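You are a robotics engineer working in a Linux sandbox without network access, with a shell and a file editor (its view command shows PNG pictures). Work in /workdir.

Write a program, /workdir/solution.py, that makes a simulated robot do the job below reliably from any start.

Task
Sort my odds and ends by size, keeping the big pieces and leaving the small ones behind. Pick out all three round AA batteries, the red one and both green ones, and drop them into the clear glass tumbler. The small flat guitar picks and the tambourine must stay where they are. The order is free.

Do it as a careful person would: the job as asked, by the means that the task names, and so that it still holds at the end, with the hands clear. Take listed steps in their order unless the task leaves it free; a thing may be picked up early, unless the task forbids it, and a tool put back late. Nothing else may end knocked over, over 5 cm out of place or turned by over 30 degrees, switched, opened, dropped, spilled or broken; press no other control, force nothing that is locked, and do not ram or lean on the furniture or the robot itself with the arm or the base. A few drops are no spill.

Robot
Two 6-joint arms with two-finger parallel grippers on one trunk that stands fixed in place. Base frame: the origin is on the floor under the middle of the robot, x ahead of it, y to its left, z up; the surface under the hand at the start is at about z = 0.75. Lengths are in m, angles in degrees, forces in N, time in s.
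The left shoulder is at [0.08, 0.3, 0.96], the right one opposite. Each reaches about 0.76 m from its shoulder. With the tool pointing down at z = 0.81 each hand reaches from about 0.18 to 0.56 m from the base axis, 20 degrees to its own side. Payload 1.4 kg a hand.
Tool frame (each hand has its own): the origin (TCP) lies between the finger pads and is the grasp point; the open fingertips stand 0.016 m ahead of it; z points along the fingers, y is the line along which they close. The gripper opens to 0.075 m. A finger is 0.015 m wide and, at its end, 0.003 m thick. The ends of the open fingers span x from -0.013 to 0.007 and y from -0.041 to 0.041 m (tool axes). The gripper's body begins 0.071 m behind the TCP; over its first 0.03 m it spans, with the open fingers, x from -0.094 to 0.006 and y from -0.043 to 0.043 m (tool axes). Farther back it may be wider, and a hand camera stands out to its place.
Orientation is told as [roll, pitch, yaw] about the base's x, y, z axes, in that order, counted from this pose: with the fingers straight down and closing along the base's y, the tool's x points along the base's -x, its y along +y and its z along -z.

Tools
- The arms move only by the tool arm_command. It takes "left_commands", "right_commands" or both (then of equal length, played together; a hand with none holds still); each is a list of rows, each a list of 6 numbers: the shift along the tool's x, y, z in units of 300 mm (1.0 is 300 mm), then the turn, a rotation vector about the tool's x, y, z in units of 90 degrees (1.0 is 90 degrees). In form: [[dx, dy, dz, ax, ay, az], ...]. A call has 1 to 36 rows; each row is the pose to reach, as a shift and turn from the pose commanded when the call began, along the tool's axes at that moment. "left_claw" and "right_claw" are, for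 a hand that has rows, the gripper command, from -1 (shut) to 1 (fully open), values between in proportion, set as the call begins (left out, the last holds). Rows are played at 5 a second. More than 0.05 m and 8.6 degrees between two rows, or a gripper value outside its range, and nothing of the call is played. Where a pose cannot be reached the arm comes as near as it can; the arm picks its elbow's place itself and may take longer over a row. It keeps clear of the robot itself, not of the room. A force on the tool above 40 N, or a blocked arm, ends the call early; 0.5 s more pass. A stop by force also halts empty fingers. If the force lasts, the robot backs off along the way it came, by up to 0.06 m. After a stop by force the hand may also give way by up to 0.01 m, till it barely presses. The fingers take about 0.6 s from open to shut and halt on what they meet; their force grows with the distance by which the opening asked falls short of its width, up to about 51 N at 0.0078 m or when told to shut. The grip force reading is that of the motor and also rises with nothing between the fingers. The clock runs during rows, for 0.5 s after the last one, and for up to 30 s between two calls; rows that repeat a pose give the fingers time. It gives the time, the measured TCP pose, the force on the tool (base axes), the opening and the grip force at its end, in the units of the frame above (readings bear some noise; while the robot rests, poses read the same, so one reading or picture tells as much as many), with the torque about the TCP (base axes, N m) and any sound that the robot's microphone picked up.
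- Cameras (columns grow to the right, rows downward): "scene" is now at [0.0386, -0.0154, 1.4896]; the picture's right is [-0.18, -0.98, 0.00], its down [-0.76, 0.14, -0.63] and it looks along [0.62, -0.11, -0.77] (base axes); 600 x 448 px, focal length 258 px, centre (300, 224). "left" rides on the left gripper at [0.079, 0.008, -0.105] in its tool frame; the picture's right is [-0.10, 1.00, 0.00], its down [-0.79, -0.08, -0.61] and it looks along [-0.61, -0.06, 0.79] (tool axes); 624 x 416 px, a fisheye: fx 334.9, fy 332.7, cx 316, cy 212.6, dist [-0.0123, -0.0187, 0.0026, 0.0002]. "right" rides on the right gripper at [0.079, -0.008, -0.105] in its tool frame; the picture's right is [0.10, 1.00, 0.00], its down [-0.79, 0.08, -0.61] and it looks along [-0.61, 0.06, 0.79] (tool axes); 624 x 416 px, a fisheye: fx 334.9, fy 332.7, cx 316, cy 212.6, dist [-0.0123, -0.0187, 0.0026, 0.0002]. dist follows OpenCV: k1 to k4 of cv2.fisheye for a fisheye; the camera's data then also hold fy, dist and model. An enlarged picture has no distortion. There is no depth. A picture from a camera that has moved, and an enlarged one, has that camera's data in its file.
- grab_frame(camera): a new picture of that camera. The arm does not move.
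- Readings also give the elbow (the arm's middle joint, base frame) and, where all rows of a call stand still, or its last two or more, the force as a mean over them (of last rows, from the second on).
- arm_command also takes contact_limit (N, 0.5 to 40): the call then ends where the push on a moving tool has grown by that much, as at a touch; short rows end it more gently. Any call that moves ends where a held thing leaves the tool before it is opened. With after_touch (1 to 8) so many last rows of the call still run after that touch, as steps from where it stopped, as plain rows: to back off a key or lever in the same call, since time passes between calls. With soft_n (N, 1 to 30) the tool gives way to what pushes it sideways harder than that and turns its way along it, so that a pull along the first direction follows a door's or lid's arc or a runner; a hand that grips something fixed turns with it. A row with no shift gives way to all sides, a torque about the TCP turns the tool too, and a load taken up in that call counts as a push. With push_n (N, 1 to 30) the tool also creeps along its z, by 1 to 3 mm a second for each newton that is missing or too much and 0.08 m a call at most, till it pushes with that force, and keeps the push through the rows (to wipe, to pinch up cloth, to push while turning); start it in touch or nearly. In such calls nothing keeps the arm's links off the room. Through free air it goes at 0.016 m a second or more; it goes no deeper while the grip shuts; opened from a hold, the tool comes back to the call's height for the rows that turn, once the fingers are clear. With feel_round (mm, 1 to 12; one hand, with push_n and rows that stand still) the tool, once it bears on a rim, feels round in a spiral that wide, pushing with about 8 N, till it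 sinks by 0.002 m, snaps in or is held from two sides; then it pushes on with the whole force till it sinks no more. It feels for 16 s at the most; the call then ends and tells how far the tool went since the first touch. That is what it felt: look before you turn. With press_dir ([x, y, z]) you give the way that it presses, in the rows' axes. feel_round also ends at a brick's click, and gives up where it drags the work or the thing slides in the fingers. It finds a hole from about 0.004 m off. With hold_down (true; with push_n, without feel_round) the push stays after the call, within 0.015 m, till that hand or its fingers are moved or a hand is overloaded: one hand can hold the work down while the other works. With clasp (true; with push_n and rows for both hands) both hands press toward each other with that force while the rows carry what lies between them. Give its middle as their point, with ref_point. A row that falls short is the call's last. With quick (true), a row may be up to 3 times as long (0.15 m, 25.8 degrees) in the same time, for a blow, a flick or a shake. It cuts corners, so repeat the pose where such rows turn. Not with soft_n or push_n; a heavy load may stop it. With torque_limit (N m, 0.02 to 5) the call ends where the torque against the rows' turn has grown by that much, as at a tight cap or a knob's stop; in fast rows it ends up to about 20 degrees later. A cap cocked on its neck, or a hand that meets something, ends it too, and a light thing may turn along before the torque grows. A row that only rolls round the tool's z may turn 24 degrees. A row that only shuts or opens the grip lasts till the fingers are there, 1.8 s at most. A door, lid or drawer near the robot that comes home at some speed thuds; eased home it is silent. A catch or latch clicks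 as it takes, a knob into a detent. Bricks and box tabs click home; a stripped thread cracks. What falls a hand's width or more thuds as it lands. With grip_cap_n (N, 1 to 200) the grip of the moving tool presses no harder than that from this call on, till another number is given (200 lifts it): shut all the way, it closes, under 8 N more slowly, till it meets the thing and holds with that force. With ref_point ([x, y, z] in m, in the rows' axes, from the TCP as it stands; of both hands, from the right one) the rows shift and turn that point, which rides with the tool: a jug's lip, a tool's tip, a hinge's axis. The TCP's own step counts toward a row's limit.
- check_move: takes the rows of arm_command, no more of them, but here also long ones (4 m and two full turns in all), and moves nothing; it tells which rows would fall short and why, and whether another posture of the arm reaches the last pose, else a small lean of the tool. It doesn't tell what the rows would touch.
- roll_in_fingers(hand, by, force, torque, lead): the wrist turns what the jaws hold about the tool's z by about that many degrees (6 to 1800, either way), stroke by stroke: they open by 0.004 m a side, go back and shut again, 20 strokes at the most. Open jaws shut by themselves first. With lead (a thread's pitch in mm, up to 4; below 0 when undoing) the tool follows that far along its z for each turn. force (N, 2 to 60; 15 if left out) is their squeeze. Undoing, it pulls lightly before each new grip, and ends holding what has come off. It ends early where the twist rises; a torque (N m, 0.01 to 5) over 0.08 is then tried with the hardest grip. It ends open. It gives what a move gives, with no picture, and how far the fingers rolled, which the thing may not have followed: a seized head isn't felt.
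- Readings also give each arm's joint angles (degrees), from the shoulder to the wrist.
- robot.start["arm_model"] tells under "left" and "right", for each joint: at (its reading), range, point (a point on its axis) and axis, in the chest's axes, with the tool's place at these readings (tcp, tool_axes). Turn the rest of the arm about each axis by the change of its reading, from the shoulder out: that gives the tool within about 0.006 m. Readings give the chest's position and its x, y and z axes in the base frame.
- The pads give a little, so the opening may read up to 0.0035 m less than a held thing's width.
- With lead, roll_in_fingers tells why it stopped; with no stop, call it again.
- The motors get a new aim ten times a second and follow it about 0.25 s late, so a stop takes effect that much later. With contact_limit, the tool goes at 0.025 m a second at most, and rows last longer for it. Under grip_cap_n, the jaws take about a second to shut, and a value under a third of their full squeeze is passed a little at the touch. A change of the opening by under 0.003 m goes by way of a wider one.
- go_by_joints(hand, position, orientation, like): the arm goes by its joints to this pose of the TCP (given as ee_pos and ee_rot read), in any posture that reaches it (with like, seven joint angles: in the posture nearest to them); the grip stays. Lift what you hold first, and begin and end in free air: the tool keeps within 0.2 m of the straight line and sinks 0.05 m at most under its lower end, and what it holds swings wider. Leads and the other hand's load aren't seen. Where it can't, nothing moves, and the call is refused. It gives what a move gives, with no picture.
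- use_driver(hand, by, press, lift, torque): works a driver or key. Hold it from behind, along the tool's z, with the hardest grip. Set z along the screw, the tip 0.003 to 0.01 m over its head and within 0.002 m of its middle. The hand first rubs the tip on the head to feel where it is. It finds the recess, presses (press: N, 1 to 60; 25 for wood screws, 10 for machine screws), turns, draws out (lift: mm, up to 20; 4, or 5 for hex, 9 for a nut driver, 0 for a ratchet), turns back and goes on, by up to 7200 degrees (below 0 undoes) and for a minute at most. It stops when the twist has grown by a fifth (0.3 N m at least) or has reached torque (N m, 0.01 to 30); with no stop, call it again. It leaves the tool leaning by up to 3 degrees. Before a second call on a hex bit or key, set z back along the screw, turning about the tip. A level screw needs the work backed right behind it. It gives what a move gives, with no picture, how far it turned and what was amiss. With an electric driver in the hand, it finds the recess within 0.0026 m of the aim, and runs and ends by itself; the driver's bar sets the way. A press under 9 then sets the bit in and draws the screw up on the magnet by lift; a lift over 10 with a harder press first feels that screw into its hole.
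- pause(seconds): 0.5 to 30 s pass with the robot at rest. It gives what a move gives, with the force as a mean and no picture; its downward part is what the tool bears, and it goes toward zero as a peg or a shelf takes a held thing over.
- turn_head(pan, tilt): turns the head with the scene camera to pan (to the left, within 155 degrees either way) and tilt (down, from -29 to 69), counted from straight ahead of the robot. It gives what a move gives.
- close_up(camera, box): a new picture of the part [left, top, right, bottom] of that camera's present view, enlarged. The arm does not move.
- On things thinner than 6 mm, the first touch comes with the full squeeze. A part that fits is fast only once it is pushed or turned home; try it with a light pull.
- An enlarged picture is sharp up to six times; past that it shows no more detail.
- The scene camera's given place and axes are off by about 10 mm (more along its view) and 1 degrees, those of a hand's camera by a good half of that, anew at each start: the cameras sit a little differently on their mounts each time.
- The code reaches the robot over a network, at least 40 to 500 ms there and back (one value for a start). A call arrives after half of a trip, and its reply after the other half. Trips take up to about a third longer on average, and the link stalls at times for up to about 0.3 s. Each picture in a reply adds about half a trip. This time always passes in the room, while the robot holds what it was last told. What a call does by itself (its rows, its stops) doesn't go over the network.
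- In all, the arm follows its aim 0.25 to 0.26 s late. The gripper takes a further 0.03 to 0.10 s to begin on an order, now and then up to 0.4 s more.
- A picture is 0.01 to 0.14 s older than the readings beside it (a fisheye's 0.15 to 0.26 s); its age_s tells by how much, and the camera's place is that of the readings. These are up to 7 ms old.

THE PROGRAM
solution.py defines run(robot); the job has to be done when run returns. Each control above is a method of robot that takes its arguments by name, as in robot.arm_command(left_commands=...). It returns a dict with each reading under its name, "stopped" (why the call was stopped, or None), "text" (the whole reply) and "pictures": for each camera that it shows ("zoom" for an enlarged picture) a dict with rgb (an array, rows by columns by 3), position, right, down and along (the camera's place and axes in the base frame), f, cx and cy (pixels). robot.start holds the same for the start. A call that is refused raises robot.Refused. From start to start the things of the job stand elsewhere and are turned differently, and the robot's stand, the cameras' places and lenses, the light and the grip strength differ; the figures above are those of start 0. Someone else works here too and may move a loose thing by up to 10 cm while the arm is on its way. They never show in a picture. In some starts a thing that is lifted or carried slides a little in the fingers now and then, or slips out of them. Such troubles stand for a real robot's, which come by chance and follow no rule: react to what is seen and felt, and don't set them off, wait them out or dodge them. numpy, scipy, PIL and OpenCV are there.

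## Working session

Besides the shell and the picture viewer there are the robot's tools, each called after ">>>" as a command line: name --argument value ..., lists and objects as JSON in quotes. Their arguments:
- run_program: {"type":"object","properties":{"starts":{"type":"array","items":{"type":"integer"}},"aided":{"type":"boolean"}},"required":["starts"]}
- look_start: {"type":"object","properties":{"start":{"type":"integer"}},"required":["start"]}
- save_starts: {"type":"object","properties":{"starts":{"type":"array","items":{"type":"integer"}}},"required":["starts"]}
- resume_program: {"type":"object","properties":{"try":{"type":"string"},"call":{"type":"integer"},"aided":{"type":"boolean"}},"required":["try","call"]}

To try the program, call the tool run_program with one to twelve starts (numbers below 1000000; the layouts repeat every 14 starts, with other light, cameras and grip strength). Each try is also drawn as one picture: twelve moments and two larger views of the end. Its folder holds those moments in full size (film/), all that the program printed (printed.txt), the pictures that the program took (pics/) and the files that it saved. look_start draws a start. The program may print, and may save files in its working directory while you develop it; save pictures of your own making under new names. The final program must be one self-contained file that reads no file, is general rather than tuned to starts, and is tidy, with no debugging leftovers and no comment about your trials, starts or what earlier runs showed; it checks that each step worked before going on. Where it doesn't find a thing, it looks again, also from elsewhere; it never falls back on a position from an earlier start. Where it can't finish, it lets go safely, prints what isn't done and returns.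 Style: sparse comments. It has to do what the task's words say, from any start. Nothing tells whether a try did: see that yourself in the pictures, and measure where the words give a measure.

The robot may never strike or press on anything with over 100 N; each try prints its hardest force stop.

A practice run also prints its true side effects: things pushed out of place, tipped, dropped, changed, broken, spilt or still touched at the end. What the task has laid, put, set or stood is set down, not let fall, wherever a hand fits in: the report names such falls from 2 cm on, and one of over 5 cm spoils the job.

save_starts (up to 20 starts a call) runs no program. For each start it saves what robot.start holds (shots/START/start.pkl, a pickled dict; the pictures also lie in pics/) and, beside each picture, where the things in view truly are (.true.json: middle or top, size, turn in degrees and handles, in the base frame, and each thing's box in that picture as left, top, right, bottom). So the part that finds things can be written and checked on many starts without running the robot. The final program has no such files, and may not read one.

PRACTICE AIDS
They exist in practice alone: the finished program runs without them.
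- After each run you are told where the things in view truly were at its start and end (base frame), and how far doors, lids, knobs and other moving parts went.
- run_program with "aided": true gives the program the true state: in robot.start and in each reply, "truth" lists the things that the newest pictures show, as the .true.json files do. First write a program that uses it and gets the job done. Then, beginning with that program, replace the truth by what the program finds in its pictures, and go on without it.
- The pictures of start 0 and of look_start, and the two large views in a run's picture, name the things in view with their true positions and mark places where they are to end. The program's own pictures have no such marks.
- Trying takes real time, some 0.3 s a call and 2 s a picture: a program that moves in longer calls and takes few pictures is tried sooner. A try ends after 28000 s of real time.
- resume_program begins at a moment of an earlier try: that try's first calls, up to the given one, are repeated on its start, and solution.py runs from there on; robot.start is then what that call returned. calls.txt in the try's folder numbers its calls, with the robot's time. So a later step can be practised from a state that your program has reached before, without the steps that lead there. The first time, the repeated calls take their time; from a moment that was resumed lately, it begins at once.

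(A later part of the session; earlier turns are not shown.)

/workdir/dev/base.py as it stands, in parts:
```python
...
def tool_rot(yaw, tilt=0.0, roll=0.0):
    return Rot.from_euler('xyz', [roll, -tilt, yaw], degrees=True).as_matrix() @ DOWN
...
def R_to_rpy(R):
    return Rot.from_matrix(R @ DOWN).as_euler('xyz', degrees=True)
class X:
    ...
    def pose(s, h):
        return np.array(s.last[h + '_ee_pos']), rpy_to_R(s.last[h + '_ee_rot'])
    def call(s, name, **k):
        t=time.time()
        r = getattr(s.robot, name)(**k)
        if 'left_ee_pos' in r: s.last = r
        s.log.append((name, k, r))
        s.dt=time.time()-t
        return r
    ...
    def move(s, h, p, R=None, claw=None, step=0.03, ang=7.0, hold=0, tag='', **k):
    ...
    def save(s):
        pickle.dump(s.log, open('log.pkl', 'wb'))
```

View /workdir/pics/a1.png

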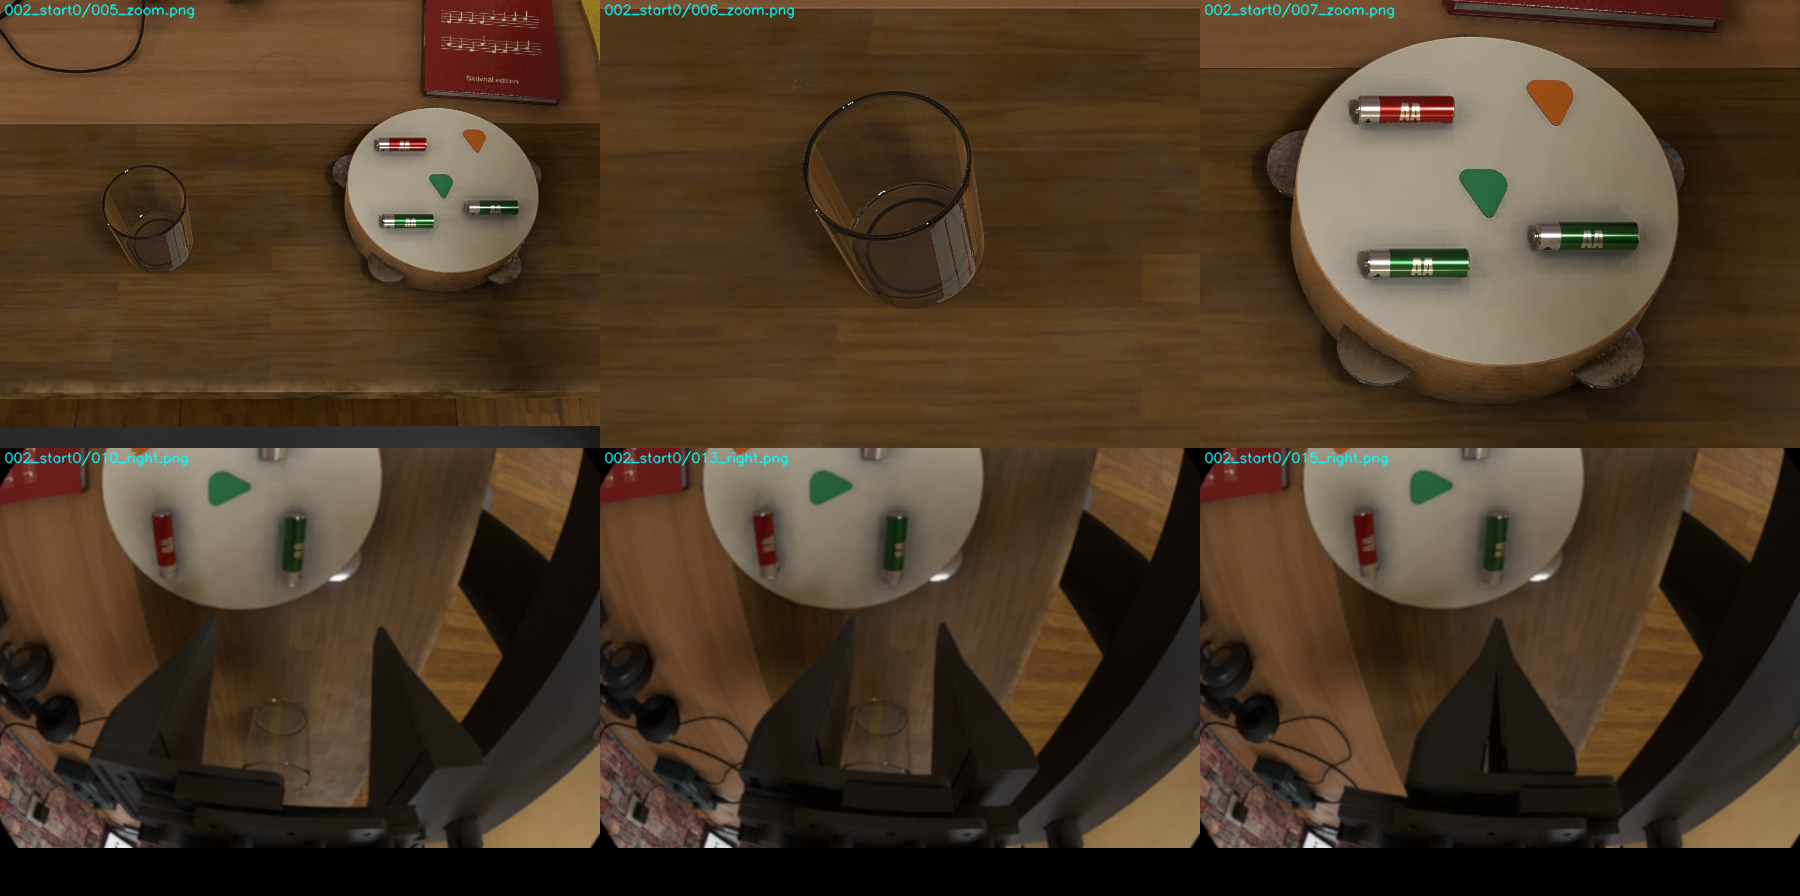

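View /workdir/pics/a2.png

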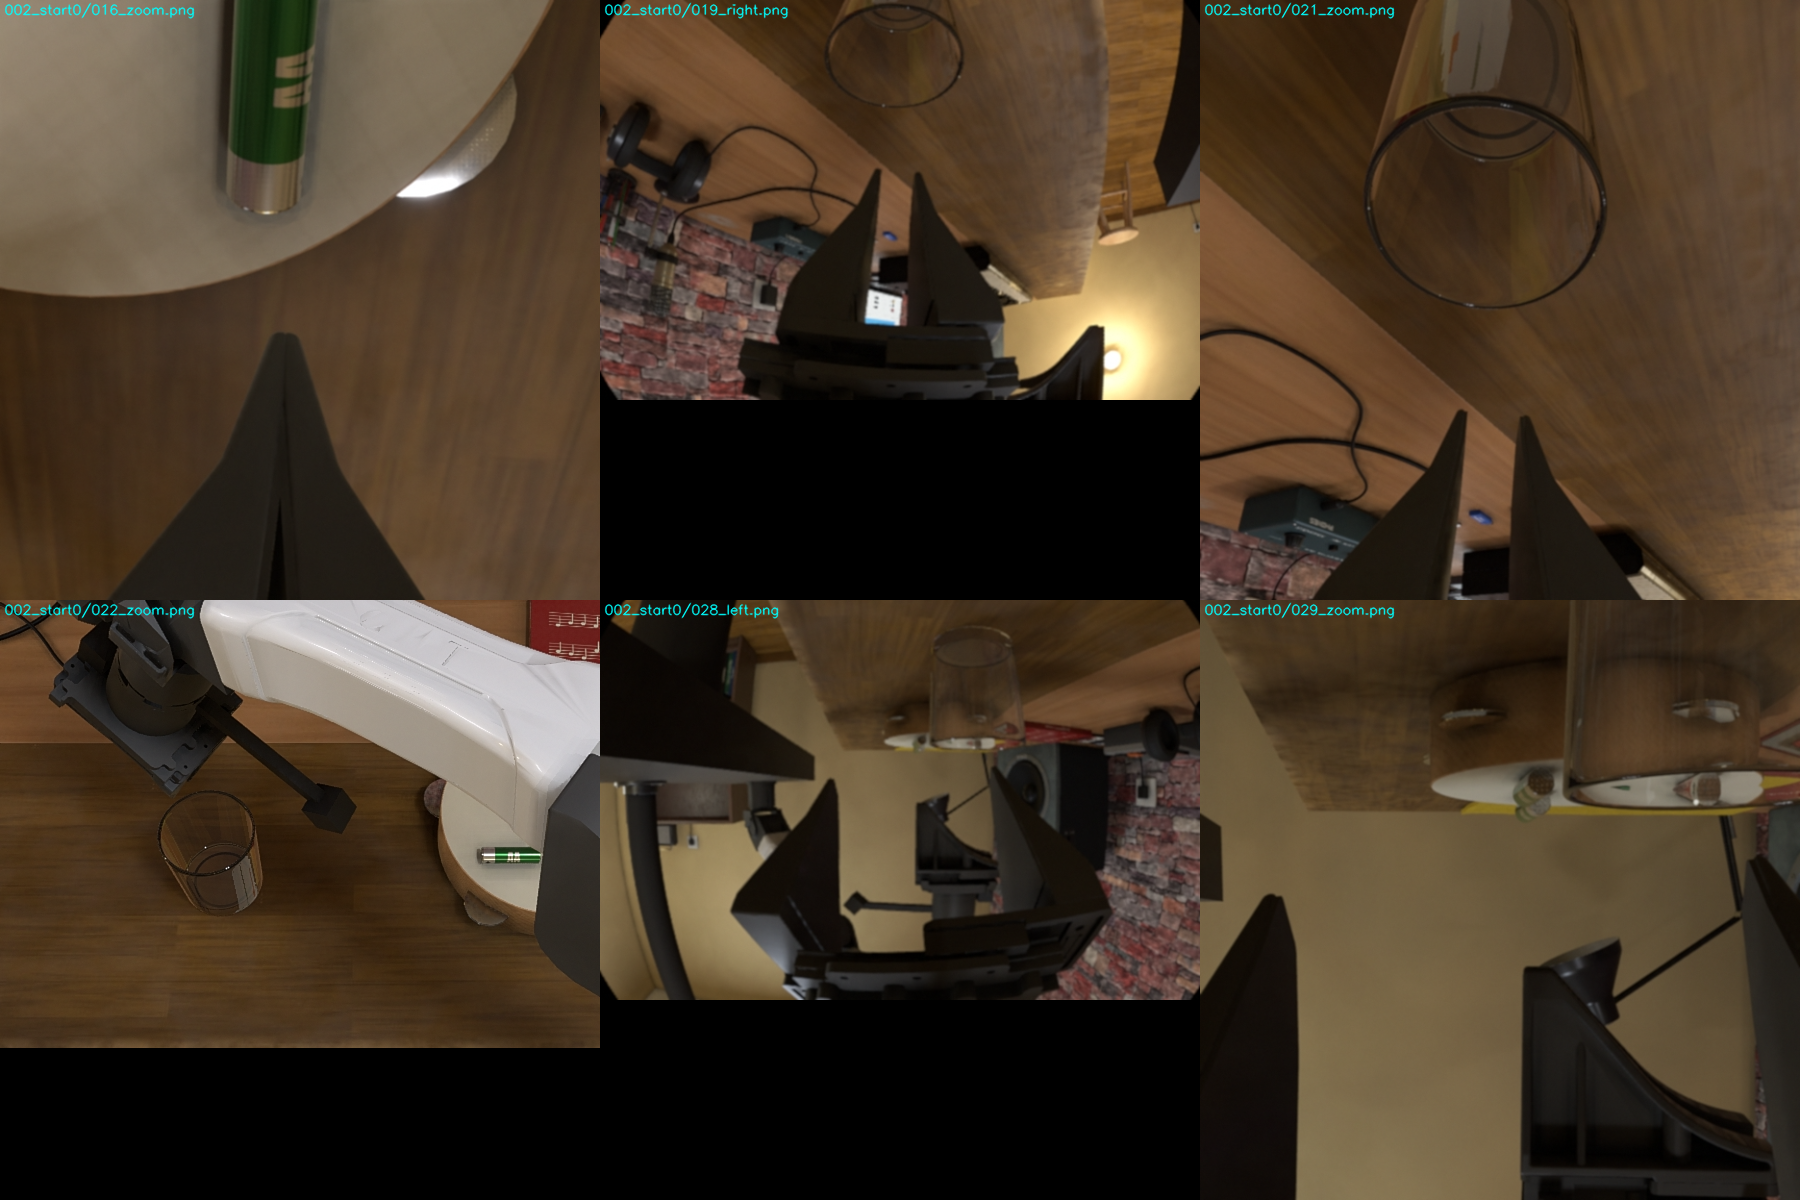

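```bash
cd /workdir; cat > dev/kin.py <<'EOF'
class Chain:
    def __init__(s, m, chest):
        keep = [i for i, a in enumerate(m['axis']) if np.linalg.norm(a) > 0.5]
        s.keep = keep
        s.at = np.radians(m['at'])[keep]; s.lim = np.radians(m['range'])[keep]
        s.pt = np.array(m['point'])[keep] + chest
        s.ax = np.array(m['axis'])[keep]; s.ax /= np.linalg.norm(s.ax, axis=1)[:, None]
        s.tcp = np.array(m['tcp']) + chest
        s.R = Rot.from_matrix(np.array(m['tool_axes']).T).as_matrix()
    def fk(s, q):
        R, t = np.eye(3), np.zeros(3); A, P = [], []
        for a, p, d in zip(s.ax, s.pt, q - s.at):
            A.append(R @ a); P.append(R @ p + t)
            J = cv2.Rodrigues(a * d)[0]
            t = t + R @ (p - J @ p); R = R @ J
        p = R @ s.tcp + t; A = np.array(A)
        return p, R @ s.R, np.vstack([np.cross(A, p - np.array(P)).T, A.T])
    def ik(s, p, R, q=None):
        if q is None:
            q = np.radians([0, 45, 60, 60, 90, 0.0]); d = p - s.pt[0]
            q[0] = np.arctan2(d[1], d[0]) * s.ax[0][2]
        for _ in range(40):
            p1, R1, J = s.fk(q)
            e = np.r_[p - p1, cv2.Rodrigues(R @ R1.T)[0].ravel()]
            if np.abs(e).max() < 2e-4:
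                return q
            dq = np.linalg.solve(J.T @ J + 1e-4 * np.eye(6), J.T @ e)
            q = np.clip(q + dq * min(1, 0.5 / np.abs(dq).max()), s.lim[:, 0], s.lim[:, 1])
        return None
EOF
cat dev/base.py dev/kin.py > dev/t.py; cat >> dev/t.py <<'EOF'
L=pickle.load(open('runs/002_start0/log.pkl','rb'))
s=L[0][2]
C={h:Chain(s['arm_model'][h],np.array(s['chest position'])) for h in('left','right')}
for n,k,r in L:
    if 'left_ee_pos' in r:
        for h in C:
            p,R,_=C[h].fk(np.radians(r[h+'_joint angles'])[C[h].keep])
            print(h,np.round((p-r[h+'_ee_pos'])*1000,1),np.round(R_to_rpy(R)-r[h+'_ee_rot'],1),end=' | ')
        print()
def t(h,p,yaw,tilt,roll=0):
    q=C[h].ik(np.array(p),tool_rot(yaw,tilt,roll))
    return None if q is None else np.round(np.degrees(q)).astype(int).tolist()
for p in [(0.515,-0.06),(0.465,-0.01),(0.465,-0.11),(0.325,-0.01),(0.34,-0.195),(0.55,0.02)]:
    print(p,'R',[(a,t('right',(*p,0.815),90,a)) for a in(-10,0,10,20)])
    print(p,'L',[(a,t('left',(*p,0.815),-90,a)) for a in(0,15,25,35)])
for p in [(0.34,0.253),(0.395,0.24),(0.452,0.152),(0.407,0.094),(0.4,0.30),(0.42,0.34),(0.3,0.1)]:
    y=np.degrees(np.arctan2(p[1]+0.3,p[0]-0.06))
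    for z in (0.83,0.89):print(p,z,round(y),'R',[(a,t('right',(*p,z),y,a)) for a in(25,35,45,55)])
EOF
python3 dev/t.py
```

```text
left [ 0.1  0.3 -0.1] [ 0. -0. -0.] | right [ 0.   0.1 -0.1] [ 0.1 -0.  -0. ] | 
left [ 0.1  0.  -0.1] [ 0.  -0.  -0.1] | right [-0.4  0.2 -0.7] [ 0.1  0.1 -0. ] | 
left [-0.4 -0.1 -0.1] [-0.   0.1 -0. ] | right [-0.4  0.2 -0.7] [ 0.1  0.1 -0.1] | 
left [-0.2 -0.2 -0. ] [-0.1  0.  -0. ] | right [-0.2  0.2 -0.6] [ 0.  0. -0.] | 
left [-0.4 -0.2 -0.3] [ 0.  0. -0.] | right [ 0.3  0.3 -0.1] [-0.1  0.  -0. ] | 
left [-0.4 -0.2 -0.2] [ 0.  0. -0.] | right [-0.2  0.2 -0.4] [0.1 0.1 0.1] | 
left [-0.3 -0.2 -0.2] [ 0.  0. -0.] | right [-0.2 -0.6 -0.6] [ 0.1  0.1 -0.1] | 
left [-0.2 -0.3 -0.1] [ 0.  0. -0.] | right [-0.3  0.  -0.4] [-0.1 -0.  -0. ] | 
left [-0.2 -0.  -0.3] [-0.1  0.   0.1] | right [-0.2 -0.1 -0.3] [-0.1 -0.  -0. ] | 
left [-0.1 -0.  -0.2] [-0.  0. -0.] | right [-0.4  0.1 -0.3] [-0.1  0.1  0.1] | 
left [-0.1  0.1 -0.1] [-0.  0.  0.] | right [-0.4  0.1 -0.4] [-0.1  0.1  0.1] | 
(0.515, -0.06) R [(-10, None), (0, None), (10, [29, 67, 38, 71, 81, -60]), (20, [26, 59, 53, 59, 72, -62])]
(0.515, -0.06) L [(0, None), (15, None), (25, None), (35, [33, 69, 37, 53, 61, -51])]
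(0.465, -0.01) R [(-10, None), (0, [40, 74, 25, 81, 90, -51]), (10, [37, 60, 51, 63, 82, -53]), (20, [34, 53, 65, 51, 74, -54])]
(0.465, -0.01) L [(0, None), (15, [37, 60, 52, 59, 78, -52]), (25, [35, 53, 66, 47, 70, -53]), (35, [32, 48, 77, 35, 61, -53])]
(0.465, -0.11) R [(-10, [33, 58, 59, 69, 98, -57]), (0, [30, 51, 69, 60, 90, -60]), (10, [27, 46, 77, 52, 81, -63]), (20, [23, 42, 84, 46, 72, -65])]
(0.465, -0.11) L [(0, None), (15, None), (25, None), (35, [41, 63, 49, 43, 64, -43])]
(0.325, -0.01) R [(-10, [54, 50, 74, 65, 96, -36]), (0, [52, 42, 86, 52, 90, -38]), (10, [49, 35, 97, 41, 83, -41]), (20, [46, 29, 106, 30, 76, -42])]
(0.325, -0.01) L [(0, [53, 45, 80, 55, 90, -37]), (15, [49, 35, 97, 37, 80, -40]), (25, [47, 29, 107, 25, 73, -41]), (35, [43, 26, 116, 13, 65, -41])]
(0.34, -0.195) R [(-10, [32, 26, 114, 45, 98, -57]), (0, [28, 21, 119, 40, 90, -62]), (10, [23, 17, 124, 35, 81, -67]), (20, [18, 15, 127, 32, 71, -71])]
(0.34, -0.195) L [(0, None), (15, None), (25, [59, 67, 39, 52, 77, -29]), (35, [57, 56, 64, 30, 72, -28])]
(0.55, 0.02) R [(-10, None), (0, None), (10, None), (20, None)]
(0.55, 0.02) L [(0, None), (15, None), (25, None), (35, [24, 68, 38, 58, 58, -61])]
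(0.34, 0.253) 0.83 63 R [(25, None), (35, [63, 69, 36, 40, 90, 0]), (45, [63, 56, 65, 14, 90, 0]), (55, [63, 51, 81, -7, 90, 0])]
(0.34, 0.253) 0.89 63 R [(25, None), (35, None), (45, [63, 53, 57, 25, 90, 0]), (55, [63, 46, 77, 3, 90, 0])]
(0.395, 0.24) 0.83 58 R [(25, None), (35, None), (45, [58, 61, 56, 18, 90, 0]), (55, [58, 55, 74, -4, 90, 0])]
(0.395, 0.24) 0.89 58 R [(25, None), (35, None), (45, [58, 58, 47, 29, 90, 0]), (55, [58, 50, 70, 6, 90, 0])]
(0.452, 0.152) 0.83 49 R [(25, None), (35, [49, 60, 54, 32, 90, 0]), (45, [49, 51, 75, 9, 90, 0]), (55, [49, 47, 89, -11, 90, 0])]
(0.452, 0.152) 0.89 49 R [(25, None), (35, [49, 58, 42, 44, 90, 0]), (45, [49, 47, 68, 20, 90, 0]), (55, [49, 41, 85, -1, 90, 0])]
(0.407, 0.094) 0.83 49 R [(25, [49, 49, 70, 36, 90, 0]), (35, [49, 41, 87, 16, 90, 0]), (45, [49, 37, 101, -3, 90, 0]), (55, [49, 35, 113, -22, 90, 0])]
(0.407, 0.094) 0.89 49 R [(25, [49, 47, 61, 48, 90, 0]), (35, [49, 37, 81, 28, 90, 0]), (45, [49, 30, 96, 9, 90, 0]), (55, [49, 27, 109, -10, 90, 0])]
(0.4, 0.3) 0.83 60 R [(25, None), (35, None), (45, None), (55, [60, 71, 43, 11, 90, 0])]
(0.4, 0.3) 0.89 60 R [(25, None), (35, None), (45, None), (55, [60, 69, 33, 23, 90, 0])]
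(0.42, 0.34) 0.83 61 R [(25, None), (35, None), (45, None), (55, None)]
(0.42, 0.34) 0.89 61 R [(25, None), (35, None), (45, None), (55, None)]
(0.3, 0.1) 0.83 59 R [(25, [59, 36, 92, 26, 90, 0]), (35, [59, 30, 106, 9, 90, 0]), (45, [59, 26, 118, -10, 90, 0]), (55, [59, 26, 129, -29, 90, 0])]
(0.3, 0.1) 0.89 59 R [(25, [59, 32, 85, 38, 90, 0]), (35, [59, 24, 100, 21, 90, 0]), (45, [59, 19, 113, 3, 90, 0]), (55, [59, 16, 124, -15, 90, 0])]
```

```bash
cd /workdir; cat > dev/e2.py <<'EOF'
def things(r, name):
    return [t for t in r['truth'] if t['name'] == name]
def run(robot):
    x = X(robot)
    try:
        p,R=x.pose('right'); x.move('right', [0.30,-0.33,1.0], tool_rot(0))
        x.move('left', [0.24,0.48,1.03], tool_rot(40))
        x.call('turn_head', pan=3, tilt=62)
        r = x.call('close_up', camera='scene', box=[180,134,420,314])
        bats = sorted([np.array(t['centre']) for t in things(r,'aa battery')], key=lambda b:b[0])
        g = np.array(things(r,'tumbler')[0]['centre'])
        b = bats[0]
        def near(r,p):
            return min(things(r,'aa battery'), key=lambda t: np.linalg.norm(np.array(t['centre'])-p))
        x.move('right', b+[0,0.006,0.09], tool_rot(90,0), claw=1, hold=2)
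        r=x.call('close_up', camera='right', box=[150,0,450,300])
        x.move('right', b+[0,0.006,0.04], claw=-0.05, hold=2)
        r=x.call('close_up', camera='right', box=[150,0,450,300])
        b2=np.array(near(r,b)['centre']); print('moved', b2-b, near(r,b))
        if np.linalg.norm(b2-b)>0.004: return
        for k in range(13):
            r=x.move('right', b+[0,0.006,0.032-0.003*k])
            if r['right_force'][2]>14: break
        r=x.call('close_up', camera='right', box=[150,0,450,300])
        p=x.cmd['right'][0]
        x.move('right', p+[0,0,0.004], claw=-1, hold=5, grip_cap_n=30)
        r=x.call('close_up', camera='right', box=[150,0,450,300])
        def rep():
            t=near(x.last,x.pose('right')[0]); p,R=x.pose('right')
            d=np.array(t['centre'])-p
            print('      held', t['centre'], 'base', np.round(d*1000), 'tool', np.round(R.T@d*1000), 'yaw', t['yaw'], 'tilt', t['tilt'], t['foot_top_z'])
        rep()
        x.move('right', b+[0,0.006,0.04]); rep()
        x.move('right', b+[0,0.006,0.12]); rep()
        r=x.call('close_up', camera='right', box=[150,0,450,300])
        for p,yaw,tilt in [((0.46,-0.05,0.9),90,10),((0.36,-0.18,0.9),90,0),((0.36,-0.18,0.9),20,0),((0.36,-0.18,0.9),-50,0),((0.42,-0.1,0.9),30,25),((0.42,-0.1,0.9),30,45)]:
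            x.move('right', p, tool_rot(yaw,tilt)); rep()
        yaw=np.degrees(np.arctan2(g[1]+0.3,g[0]-0.06)); f=np.array([np.cos(np.radians(yaw)),np.sin(np.radians(yaw)),0])
        top=np.array([g[0],g[1],0.842])
        x.move('right', top-0.09*f+[0,0,0.06], tool_rot(yaw,20),hold=1); rep()
        r=x.call('close_up', camera='right', box=[150,0,450,300])
        x.move('right', top+[0,0,0.06], tool_rot(yaw,45),hold=1); rep()
        r=x.call('close_up', camera='right', box=[150,0,450,300])
        g2=np.array(things(r,'tumbler')[0]['centre']) if things(r,'tumbler') else g
        print('glass moved',g2-g)
        if np.linalg.norm(g2-g)>0.004: return
        x.move('right', top+[0,0,0.03],hold=1); rep()
        r=x.call('close_up', camera='right', box=[150,0,450,300])
        x.move('right', top+[0,0,0.0],hold=1,step=0.01); rep()
        r=x.call('close_up', camera='right', box=[150,0,450,300])
        r = x.call('close_up', camera='scene', box=[200,160,340,280])
        r=x.move('right', top+[0,0,0.0],hold=4,claw=-0.35); print(r['text'])
        x.move('right', top+[0,0,0.06],step=0.01)
        x.move('right', [0.30,-0.33,1.0], tool_rot(0))
        r = x.call('close_up', camera='scene', box=[200,160,340,280])
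    finally:
        x.save()
EOF
cat dev/base.py dev/kin.py dev/e2.py > solution.py
```

```text
(no output)
```

>>> run_program --starts '[0,1,2,7]' --aided true

```text
start 0: the program ran to its end; ended at 52 s after 46 calls; force stops 0; side effects: none; picture: runs/003_start0/film.png
truly, at the start (base frame, m): aa battery middle [0.465, -0.11, 0.805], turned -90.0 degrees; tumbler middle [0.378, 0.143, 0.796], turned 18.0 degrees; aa battery middle [0.375, -0.11, 0.805], turned -90.0 degrees; aa battery middle [0.39, -0.195, 0.805], turned -90.0 degrees; guitar pick middle [0.474, -0.189, 0.799], turned -90.0 degrees; guitar pick middle [0.419, -0.149, 0.799], turned -90.0 degrees; tambourine middle [0.425, -0.151, 0.774], turned -90.0 degrees; headphone lead middle [0.665, 0.316, 0.76]
truly, at the end (base frame, m): aa battery middle [0.467, -0.11, 0.805], turned -90.0 degrees; tumbler middle [0.378, 0.143, 0.796], turned 18.0 degrees; aa battery middle [0.381, 0.142, 0.769], turned 134.0 degrees; aa battery middle [0.392, -0.195, 0.805], turned -90.0 degrees; guitar pick middle [0.474, -0.189, 0.799], turned -90.0 degrees; guitar pick middle [0.419, -0.149, 0.799], turned -90.0 degrees; tambourine middle [0.425, -0.151, 0.774], turned -90.0 degrees; microfibre cloth middle [0.56, -0.516, 0.753], its own corners [[0.395, -0.347, 0.753], [0.393, -0.67, 0.754], [0.716, -0.678, 0.753], [0.718, -0.355, 0.755]], 100% lying open; song book middle [0.665, -0.235, 0.757], turned -95.0 degrees
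truly, parts that move: tape stop key slides from 0 (shut) to 4 (open) mm: -0 at the start, -0 to -0 on the way, -0 at the end; tape play key slides from 0 (shut) to 4 (open) mm: -0 at the start, -0 to -0 on the way, -0 at the end; tape rewind key slides from 0 (shut) to 4 (open) mm: -0 at the start, -0 to -0 on the way, -0 at the end; cassette lid turns from 0 (shut) to 105 (open) degrees: -0 at the start, -0 to -0 on the way, -0 at the end
28 [0.874, 0.911]
33  right t 37.3 pos [0.421, -0.0998, 0.8975] err [ 1.   0.2 -2.5] rot [0.0, -44.2, 29.7] F [4.3, 0.0, 2.1] w 0.013 30.2 None [] 1.9
      held [0.412, -0.1, 0.889] base [-9. -0. -8.] tool [12.  4.  1.] yaw -150.0 tilt 45 [0.866, 0.912]
34  right t 39.5 pos [0.3278, 0.066, 0.9049] err [ 2.3 -3.9  2.9] rot [-0.1, -20.4, 54.2] F [-2.5, -4.0, -0.7] w 0.013 30.2 None [] 3.2
      held [0.316, 0.064, 0.891] base [-12.  -2. -14.] tool [13.  8. 10.] yaw -126.0 tilt 23 [0.875, 0.908]
36  right t 41.3 pos [0.3793, 0.1409, 0.909] err [ 1.3 -2.1  7. ] rot [0.1, -45.3, 53.9] F [0.5, -1.0, 2.0] w 0.013 30.1 None [] 2.4
      held [0.371, 0.141, 0.896] base [ -8.   0. -13.] tool [13.  7.  6.] yaw -126.0 tilt 45 [0.872, 0.92]
glass moved [0. 0. 0.]
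38  right t 42.4 pos [0.3775, 0.1399, 0.8764] err [-0.5 -3.1  4.4] rot [0.1, -44.7, 54.0] F [0.2, -3.5, 1.7] w 0.013 29.8 None [] 1.5
      held [0.37, 0.14, 0.863] base [ -8.   0. -13.] tool [13.  6.  6.] yaw -126.0 tilt 45 [0.84, 0.887]
40  right t 44.0 pos [0.3786, 0.1432, 0.8481] err [0.6 0.2 6.1] rot [0.1, -45.2, 54.0] F [2.8, 2.1, 2.0] w 0.013 29.8 None [] 2.1
      held [0.371, 0.142, 0.835] base [ -8.  -1. -13.] tool [13.  5.  5.] yaw -125.0 tilt 45 [0.811, 0.858]
43  right t 46.0 pos [0.3786, 0.1435, 0.8477] err [0.6 0.5 5.7] rot [0.1, -45.3, 54.0] F [-0.2, 0.6, 1.4] w 0.0245 0.0 None [] 2.5
time: 46.0
left_ee_pos: [0.2422, 0.4815, 1.0306]
left_ee_rot: [0.3, -0.7, 39.9]
left_force: [-0.6, -1.2, -1.6]
left_mean force: [-1.32, -1.68, -1.26]
left_wrist_torque: [0.08, -0.03, 0.0]
left_gripper_width: 0.075
left_grip_force: 0.0
left_joint angles: [-44.0, 6.7, 0.0, 85.9, 86.8, 90.2, -4.1]
left_elbow: [0.0966, 0.3348, 1.2209]
right_ee_pos: [0.3786, 0.1435, 0.8477]
right_ee_rot: [0.1, -45.3, 54.0]
right_force: [-0.2, 0.6, 1.4]
right_mean force: [0.58, 0.22, 1.36]
right_wrist_torque: [-0.09, 0.09, -0.01]
right_gripper_width: 0.0245
right_grip_force: 0.0
right_joint angles: [54.3, 38.4, 0.0, 93.6, 2.7, 90.1, 0.2]
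right_elbow: [0.1692, -0.1515, 1.1665]
right joints allow a turn about the tool's z of: [120.0, -120.0]
chest position: [-0.0001, -0.0, 0.9599]
chest axes: [[1.0, 0.0, 0.0], [0.0, 1.0, 0.0], [0.0, 0.0, 1.0]]
head pan, tilt: [3.1, 62.0]
44  right t 47.8 pos [0.3774, 0.1404, 0.8914] err [ -0.6  -2.6 -10.6] rot [0.1, -44.1, 54.1] F [0.1, 0.1, -4.7] w 0.0245 0.1 None [] 1.6
45  right t 51.8 pos [0.2983, -0.3263, 0.9986] err [-1.7  3.7 -1.4] rot [0.4, -0.2, 0.2] F [-6.0, 0.7, -4.6] w 0.0245 0.0 None [] 4.8

start 1: the program ran to its end; ended at 60 s after 46 calls; force stops 0; side effects: none; picture: runs/003_start1/film.png
truly, at the start (base frame, m): aa battery middle [0.465, -0.06, 0.805], turned -90.0 degrees; tumbler middle [0.398, 0.195, 0.796], turned 163.0 degrees; aa battery middle [0.375, -0.06, 0.805], turned -90.0 degrees; aa battery middle [0.39, -0.145, 0.805], turned -90.0 degrees; guitar pick middle [0.474, -0.139, 0.799], turned -90.0 degrees; guitar pick middle [0.419, -0.099, 0.799], turned -90.0 degrees; tambourine middle [0.425, -0.101, 0.774], turned -90.0 degrees
truly, at the end (base frame, m): aa battery middle [0.467, -0.06, 0.805], turned -90.0 degrees; tumbler middle [0.398, 0.193, 0.796], turned 167.0 degrees; aa battery middle [0.39, 0.187, 0.769], turned -52.0 degrees; aa battery middle [0.392, -0.145, 0.805], turned -90.0 degrees; guitar pick middle [0.474, -0.139, 0.799], turned -90.0 degrees; guitar pick middle [0.419, -0.099, 0.799], turned -90.0 degrees; tambourine middle [0.425, -0.1, 0.774], turned -90.0 degrees; microfibre cloth middle [0.56, -0.466, 0.753], its own corners [[0.395, -0.297, 0.753], [0.393, -0.62, 0.754], [0.716, -0.628, 0.753], [0.718, -0.305, 0.755]], 100% lying open
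truly, parts that move: tape stop key slides from 0 (shut) to 4 (open) mm: -0 at the start, -0 to -0 on the way, -0 at the end; tape play key slides from 0 (shut) to 4 (open) mm: -0 at the start, -0 to -0 on the way, -0 at the end; tape rewind key slides from 0 (shut) to 4 (open) mm: -0 at the start, -0 to -0 on the way, -0 at the end; cassette lid turns from 0 (shut) to 105 (open) degrees: -0 at the start, -0 to -0 on the way, -0 at the end
 42.5 pos [0.4205, -0.101, 0.8963] err [ 0.5 -1.  -3.7] rot [0.0, -44.1, 29.5] F [4.2, 2.8, 0.3] w 0.0133 28.2 None [] 2.5
      held [0.428, -0.104, 0.88] base [  8.  -3. -16.] tool [ 8. -6. 15.] yaw -147.0 tilt 53 [0.856, 0.904]
34  right t 45.1 pos [0.3482, 0.1205, 0.9049] err [ 1.  -0.2  2.9] rot [-0.2, -20.6, 55.3] F [-4.3, -6.6, -1.3] w 0.0133 28.2 None [] 3.0
      held [0.357, 0.111, 0.887] base [  9.  -9. -18.] tool [  9. -13.  16.] yaw -122.0 tilt 39 [0.87, 0.905]
36  right t 47.1 pos [0.397, 0.1911, 0.8945] err [-1.  -3.9 -7.5] rot [-0.2, -43.6, 55.3] F [0.1, -0.4, -1.2] w 0.0133 28.3 None [] 2.2
      held [0.408, 0.185, 0.872] base [ 11.  -6. -22.] tool [ 15. -12.  17.] yaw -121.0 tilt 51 [0.848, 0.896]
glass moved [0. 0. 0.]
38  right t 48.5 pos [0.3993, 0.1956, 0.8814] err [1.3 0.6 9.4] rot [-0.2, -45.6, 55.3] F [-0.3, 0.8, 1.2] w 0.0133 28.2 None [] 1.8
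      held [0.411, 0.189, 0.86] base [ 12.  -7. -21.] tool [ 14. -13.  16.] yaw -121.0 tilt 53 [0.836, 0.885]
40  right t 50.6 pos [0.399, 0.1948, 0.8491] err [ 1.  -0.2  7.1] rot [-0.2, -45.1, 55.3] F [0.5, -0.1, 1.8] w 0.0133 28.0 None [] 2.3
      held [0.41, 0.188, 0.828] base [ 11.  -7. -21.] tool [ 14. -13.  15.] yaw -121.0 tilt 52 [0.803, 0.852]
43  right t 52.9 pos [0.3992, 0.1976, 0.849] err [1.2 2.6 7. ] rot [0.2, -46.0, 55.3] F [0.1, -0.9, 2.0] w 0.0245 0.0 None [] 2.5
time: 52.9
left_ee_pos: [0.239, 0.4792, 1.0298]
left_ee_rot: [0.1, -0.2, 40.1]
left_force: [0.1, -1.0, -0.1]
left_mean force: [-0.84, -0.91, -0.68]
left_wrist_torque: [0.02, 0.0, -0.04]
left_gripper_width: 0.075
left_grip_force: 0.0
left_joint angles: [-44.2, 6.2, 0.0, 86.7, 86.9, 90.1, -4.2]
left_elbow: [0.0975, 0.3342, 1.2212]
right_ee_pos: [0.3992, 0.1976, 0.849]
right_ee_rot: [0.2, -46.0, 55.3]
right_force: [0.1, -0.9, 2.0]
right_mean force: [-0.4, 0.06, 1.45]
right_wrist_torque: [-0.05, 0.01, -0.02]
right_gripper_width: 0.0245
right_grip_force: 0.0
right_joint angles: [55.7, 49.8, 0.0, 73.1, 11.2, 90.1, 0.3]
right_elbow: [0.182, -0.1162, 1.1307]
right joints allow a turn about the tool's z of: [120.0, -120.0]
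chest position: [-0.0002, -0.0002, 0.9599]
chest axes: [[1.0, 0.0, 0.0], [0.0, 1.0, 0.0], [0.0, 0.0, 1.0]]
head pan, tilt: [3.1, 62.1]
44  right t 54.9 pos [0.3972, 0.1933, 0.8884] err [ -0.8  -1.7 -13.6] rot [0.2, -44.0, 55.4] F [-2.0, -2.8, -2.8] w 0.0245 0.0 None [] 2.9
45  right t 59.4 pos [0.2991, -0.3278, 1.0005] err [-0.9  2.2  0.5] rot [0.1, -0.2, -0.1] F [-3.9, 0.8, -2.8] w 0.0245 0.1 None [] 5.2

start 2: the program ran to its end; ended at 59 s after 46 calls; force stops 0; side effects: none; picture: runs/003_start2/film.png
truly, at the start (base frame, m): aa battery middle [0.465, -0.06, 0.805], turned -90.0 degrees; tumbler middle [0.413, 0.095, 0.796], turned -100.0 degrees; aa battery middle [0.375, -0.06, 0.805], turned -90.0 degrees; aa battery middle [0.39, -0.145, 0.805], turned -90.0 degrees; guitar pick middle [0.474, -0.139, 0.799], turned -90.0 degrees; guitar pick middle [0.419, -0.099, 0.799], turned -90.0 degrees; tambourine middle [0.425, -0.101, 0.774], turned -90.0 degrees
truly, at the end (base frame, m): aa battery middle [0.467, -0.06, 0.805], turned -90.0 degrees; tumbler middle [0.413, 0.095, 0.796], turned -100.0 degrees; aa battery middle [0.405, 0.103, 0.769], turned -127.0 degrees; aa battery middle [0.392, -0.145, 0.805], turned -90.0 degrees; guitar pick middle [0.474, -0.139, 0.799], turned -90.0 degrees; guitar pick middle [0.419, -0.099, 0.799], turned -90.0 degrees; tambourine middle [0.426, -0.101, 0.774], turned -90.0 degrees; microfibre cloth middle [0.56, -0.466, 0.753], its own corners [[0.395, -0.297, 0.753], [0.393, -0.62, 0.754], [0.716, -0.628, 0.753], [0.718, -0.305, 0.755]], 100% lying open
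truly, parts that move: tape stop key slides from 0 (shut) to 4 (open) mm: -0 at the start, -0 to -0 on the way, -0 at the end; tape play key slides from 0 (shut) to 4 (open) mm: -0 at the start, -0 to -0 on the way, -0 at the end; tape rewind key slides from 0 (shut) to 4 (open) mm: -0 at the start, -0 to -0 on the way, -0 at the end; cassette lid turns from 0 (shut) to 105 (open) degrees: -0 at the start, -0 to -0 on the way, -0 at the end
 0.91]
33  right t 42.9 pos [0.4197, -0.1007, 0.8961] err [-0.3 -0.7 -3.9] rot [0.4, -44.0, 29.6] F [2.0, 0.5, -1.7] w 0.0135 30.9 None [] 2.8
      held [0.418, -0.102, 0.885] base [ -2.  -1. -11.] tool [ 9. -0.  7.] yaw -147.0 tilt 45 [0.861, 0.908]
34  right t 44.8 pos [0.3538, 0.026, 0.9035] err [ 0.8 -1.9  1.5] rot [-0.3, -20.5, 48.3] F [-3.4, -3.2, -0.4] w 0.0135 30.9 None [] 2.5
      held [0.35, 0.022, 0.891] base [ -4.  -4. -12.] tool [10.  0. 10.] yaw -129.0 tilt 24 [0.875, 0.908]
36  right t 46.8 pos [0.4131, 0.0933, 0.9088] err [ 0.1 -1.7  6.8] rot [0.0, -45.4, 48.0] F [-3.6, -2.2, 1.5] w 0.0135 31.0 None [] 2.7
      held [0.412, 0.094, 0.896] base [ -1.   1. -13.] tool [9. 1. 9.] yaw -128.0 tilt 46 [0.872, 0.92]
glass moved [0. 0. 0.]
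38  right t 48.2 pos [0.4122, 0.0946, 0.8776] err [-0.8 -0.4  5.6] rot [0.0, -45.1, 48.1] F [0.6, 0.1, 2.0] w 0.0135 31.2 None [] 1.7
      held [0.412, 0.094, 0.864] base [ -0.  -1. -14.] tool [10. -0.  9.] yaw -128.0 tilt 46 [0.841, 0.888]
40  right t 50.4 pos [0.4133, 0.0961, 0.8482] err [0.3 1.1 6.2] rot [0.0, -45.3, 48.1] F [0.0, 0.9, 2.2] w 0.0135 31.4 None [] 2.2
      held [0.413, 0.095, 0.835] base [ -0.  -1. -13.] tool [10. -1.  9.] yaw -128.0 tilt 46 [0.811, 0.859]
43  right t 53.0 pos [0.4135, 0.0962, 0.8477] err [0.5 1.2 5.7] rot [0.0, -45.5, 48.1] F [-0.9, -1.9, 1.0] w 0.0245 0.0 None [] 2.2
time: 53.0
left_ee_pos: [0.2403, 0.4806, 1.0318]
left_ee_rot: [0.3, -0.3, 40.2]
left_force: [-0.9, -1.2, -1.0]
left_mean force: [-0.93, -1.34, -1.1]
left_wrist_torque: [0.06, -0.04, 0.02]
left_gripper_width: 0.075
left_grip_force: 0.0
left_joint angles: [-44.2, 6.6, 0.0, 85.7, 87.3, 90.2, -4.0]
left_elbow: [0.0972, 0.3342, 1.2219]
right_ee_pos: [0.4135, 0.0962, 0.8477]
right_ee_rot: [0.0, -45.5, 48.1]
right_force: [-0.9, -1.9, 1.0]
right_mean force: [-1.08, -1.47, 1.31]
right_wrist_torque: [0.0, 0.0, 0.03]
right_gripper_width: 0.0245
right_grip_force: 0.0
right_joint angles: [48.3, 35.4, 0.0, 98.8, 0.3, 90.2, 0.1]
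right_elbow: [0.1762, -0.1707, 1.1742]
right joints allow a turn about the tool's z of: [120.0, -120.0]
chest position: [0.0, -0.0001, 0.9598]
chest axes: [[1.0, 0.0, 0.0], [0.0, 1.0, 0.0], [0.0, 0.0, 1.0]]
head pan, tilt: [2.9, 61.9]
44  right t 54.9 pos [0.4113, 0.0922, 0.8921] err [-1.7 -2.8 -9.9] rot [0.0, -43.9, 48.1] F [-0.5, -0.3, -1.9] w 0.0245 0.0 None [] 2.2
45  right t 58.9 pos [0.2997, -0.3278, 0.9991] err [-0.3  2.2 -0.9] rot [0.1, -0.3, -0.3] F [-3.4, 1.4, -3.5] w 0.0245 0.0 None [] 3.9

start 7: the program ran to its end; ended at 54 s after 46 calls; force stops 0; side effects: none; picture: runs/003_start7/film.png
truly, at the start (base frame, m): aa battery middle [0.415, -0.01, 0.805], turned -90.0 degrees; tumbler middle [0.34, 0.253, 0.796], turned 101.0 degrees; aa battery middle [0.325, -0.01, 0.805], turned -90.0 degrees; aa battery middle [0.34, -0.095, 0.805], turned -90.0 degrees; guitar pick middle [0.424, -0.089, 0.799], turned -90.0 degrees; guitar pick middle [0.369, -0.049, 0.799], turned -90.0 degrees; microfibre cloth middle [0.511, -0.416, 0.753], its own corners [[0.345, -0.246, 0.753], [0.343, -0.57, 0.754], [0.666, -0.578, 0.753], [0.668, -0.255, 0.755]], 100% lying open; tambourine middle [0.375, -0.05, 0.774], turned -90.0 degrees; song book middle [0.615, -0.135, 0.757], turned -95.0 degrees; right speaker power switch middle [0.803, -0.258, 1.024], slid to 0.006 (shut 0.0, open 0.006); cassette middle [0.778, -0.145, 0.755], turned -86.0 degrees; right speaker volume knob middle [0.806, -0.255, 1.068], turned to 135.0 degrees (shut 0.0, open 270.0)
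truly, at the end (base frame, m): aa battery middle [0.417, -0.01, 0.805], turned -90.0 degrees; tumbler middle [0.34, 0.251, 0.796], turned 104.0 degrees; aa battery middle [0.348, 0.249, 0.769], turned -92.0 degrees; aa battery middle [0.342, -0.095, 0.805], turned -90.0 degrees; guitar pick middle [0.424, -0.089, 0.799], turned -90.0 degrees; guitar pick middle [0.369, -0.049, 0.799], turned -90.0 degrees; microfibre cloth middle [0.511, -0.416, 0.753], its own corners [[0.345, -0.246, 0.753], [0.343, -0.57, 0.754], [0.666, -0.578, 0.753], [0.668, -0.255, 0.755]], 100% lying open; tambourine middle [0.375, -0.05, 0.774], turned -90.0 degrees; song book middle [0.615, -0.135, 0.757], turned -95.0 degrees
truly, parts that move: right speaker power switch slides from 0 (shut) to 6 (open) mm: 6 at the start, 6 to 6 on the way, 6 at the end; right speaker volume knob turns from 0 (shut) to 270 (open) degrees: 135 at the start, 135 to 135 on the way, 135 at the end; tape stop key slides from 0 (shut) to 4 (open) mm: -0 at the start, -0 to -0 on the way, -0 at the end; tape play key slides from 0 (shut) to 4 (open) mm: -0 at the start, -0 to -0 on the way, -0 at the end; tape rewind key slides from 0 (shut) to 4 (open) mm: -0 at the start, -0 to -0 on the way, -0 at the end; cassette lid turns from 0 (shut) to 105 (open) degrees: -0 at the start, -0 to -0 on the way, -0 at the end
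[0.4194, -0.1013, 0.8958] err [-0.6 -1.3 -4.2] rot [-0.3, -44.0, 30.0] F [4.0, 2.5, -0.3] w 0.0134 27.2 None [] 1.4
      held [0.43, -0.104, 0.881] base [ 11.  -3. -15.] tool [ 5. -8. 16.] yaw -151.0 tilt 45 [0.858, 0.904]
34  right t 41.4 pos [0.2972, 0.1712, 0.9074] err [-2.1 -1.5  5.4] rot [-0.2, -20.7, 62.9] F [-4.2, -9.0, -3.4] w 0.0134 27.0 None [] 3.3
      held [0.31, 0.163, 0.89] base [ 13.  -8. -17.] tool [  8. -15.  16.] yaw -118.0 tilt 22 [0.874, 0.907]
36  right t 43.1 pos [0.3375, 0.249, 0.8959] err [-2.5 -4.  -6.1] rot [-0.2, -43.6, 62.9] F [-1.8, -0.6, -1.4] w 0.0134 26.9 None [] 1.9
      held [0.351, 0.244, 0.874] base [ 13.  -5. -22.] tool [ 14. -14.  17.] yaw -117.0 tilt 44 [0.851, 0.897]
glass moved [0. 0. 0.]
38  right t 44.2 pos [0.3392, 0.2528, 0.8781] err [-0.8 -0.2  6.1] rot [-0.2, -45.3, 63.0] F [0.1, 1.2, 2.1] w 0.0134 26.5 None [] 1.5
      held [0.352, 0.248, 0.857] base [ 13.  -5. -21.] tool [ 14. -14.  16.] yaw -117.0 tilt 45 [0.833, 0.88]
40  right t 45.9 pos [0.3398, 0.2537, 0.851] err [-0.2  0.7  9. ] rot [-0.1, -45.6, 63.0] F [0.0, 0.5, 1.4] w 0.0134 27.2 None [] 2.3
      held [0.352, 0.249, 0.83] base [ 12.  -5. -21.] tool [ 14. -13.  16.] yaw -117.0 tilt 46 [0.807, 0.854]
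43  right t 47.9 pos [0.3387, 0.2545, 0.8513] err [-1.3  1.5  9.3] rot [0.5, -45.7, 62.9] F [-2.1, -3.7, 1.7] w 0.0243 0.1 None [] 2.7
time: 47.9
left_ee_pos: [0.2397, 0.4777, 1.0306]
left_ee_rot: [0.1, -0.2, 40.1]
left_force: [-0.7, -1.4, -0.1]
left_mean force: [-1.17, -1.6, -0.87]
left_wrist_torque: [0.02, 0.03, 0.04]
left_gripper_width: 0.075
left_grip_force: 0.0
left_joint angles: [-43.9, 6.2, 0.0, 86.4, 87.2, 90.1, -3.9]
left_elbow: [0.0955, 0.3328, 1.2265]
right_ee_pos: [0.3387, 0.2545, 0.8513]
right_ee_rot: [0.5, -45.7, 62.9]
right_force: [-2.1, -3.7, 1.7]
right_mean force: [-2.52, -3.75, 1.46]
right_wrist_torque: [-0.21, -0.03, -0.01]
right_gripper_width: 0.0243
right_grip_force: 0.1
right_joint angles: [63.3, 54.5, 0.0, 63.5, 16.2, 89.8, 0.2]
right_elbow: [0.1664, -0.0908, 1.1126]
right joints allow a turn about the tool's z of: [120.0, -120.0]
chest position: [0.0001, 0.0, 0.9601]
chest axes: [[1.0, 0.0, 0.0], [0.0, 1.0, 0.0], [0.0, 0.0, 1.0]]
head pan, tilt: [3.0, 62.0]
44  right t 49.7 pos [0.3375, 0.2525, 0.8882] err [ -2.5  -0.5 -13.8] rot [0.4, -43.8, 63.1] F [-2.5, -4.7, -3.1] w 0.0243 0.0 None [] 2.5
45  right t 54.2 pos [0.2974, -0.327, 1.0026] err [-2.6  3.   2.6] rot [0.0, -0.4, -0.1] F [-5.8, 1.2, -3.5] w 0.0243 0.0 None [] 4.2
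```

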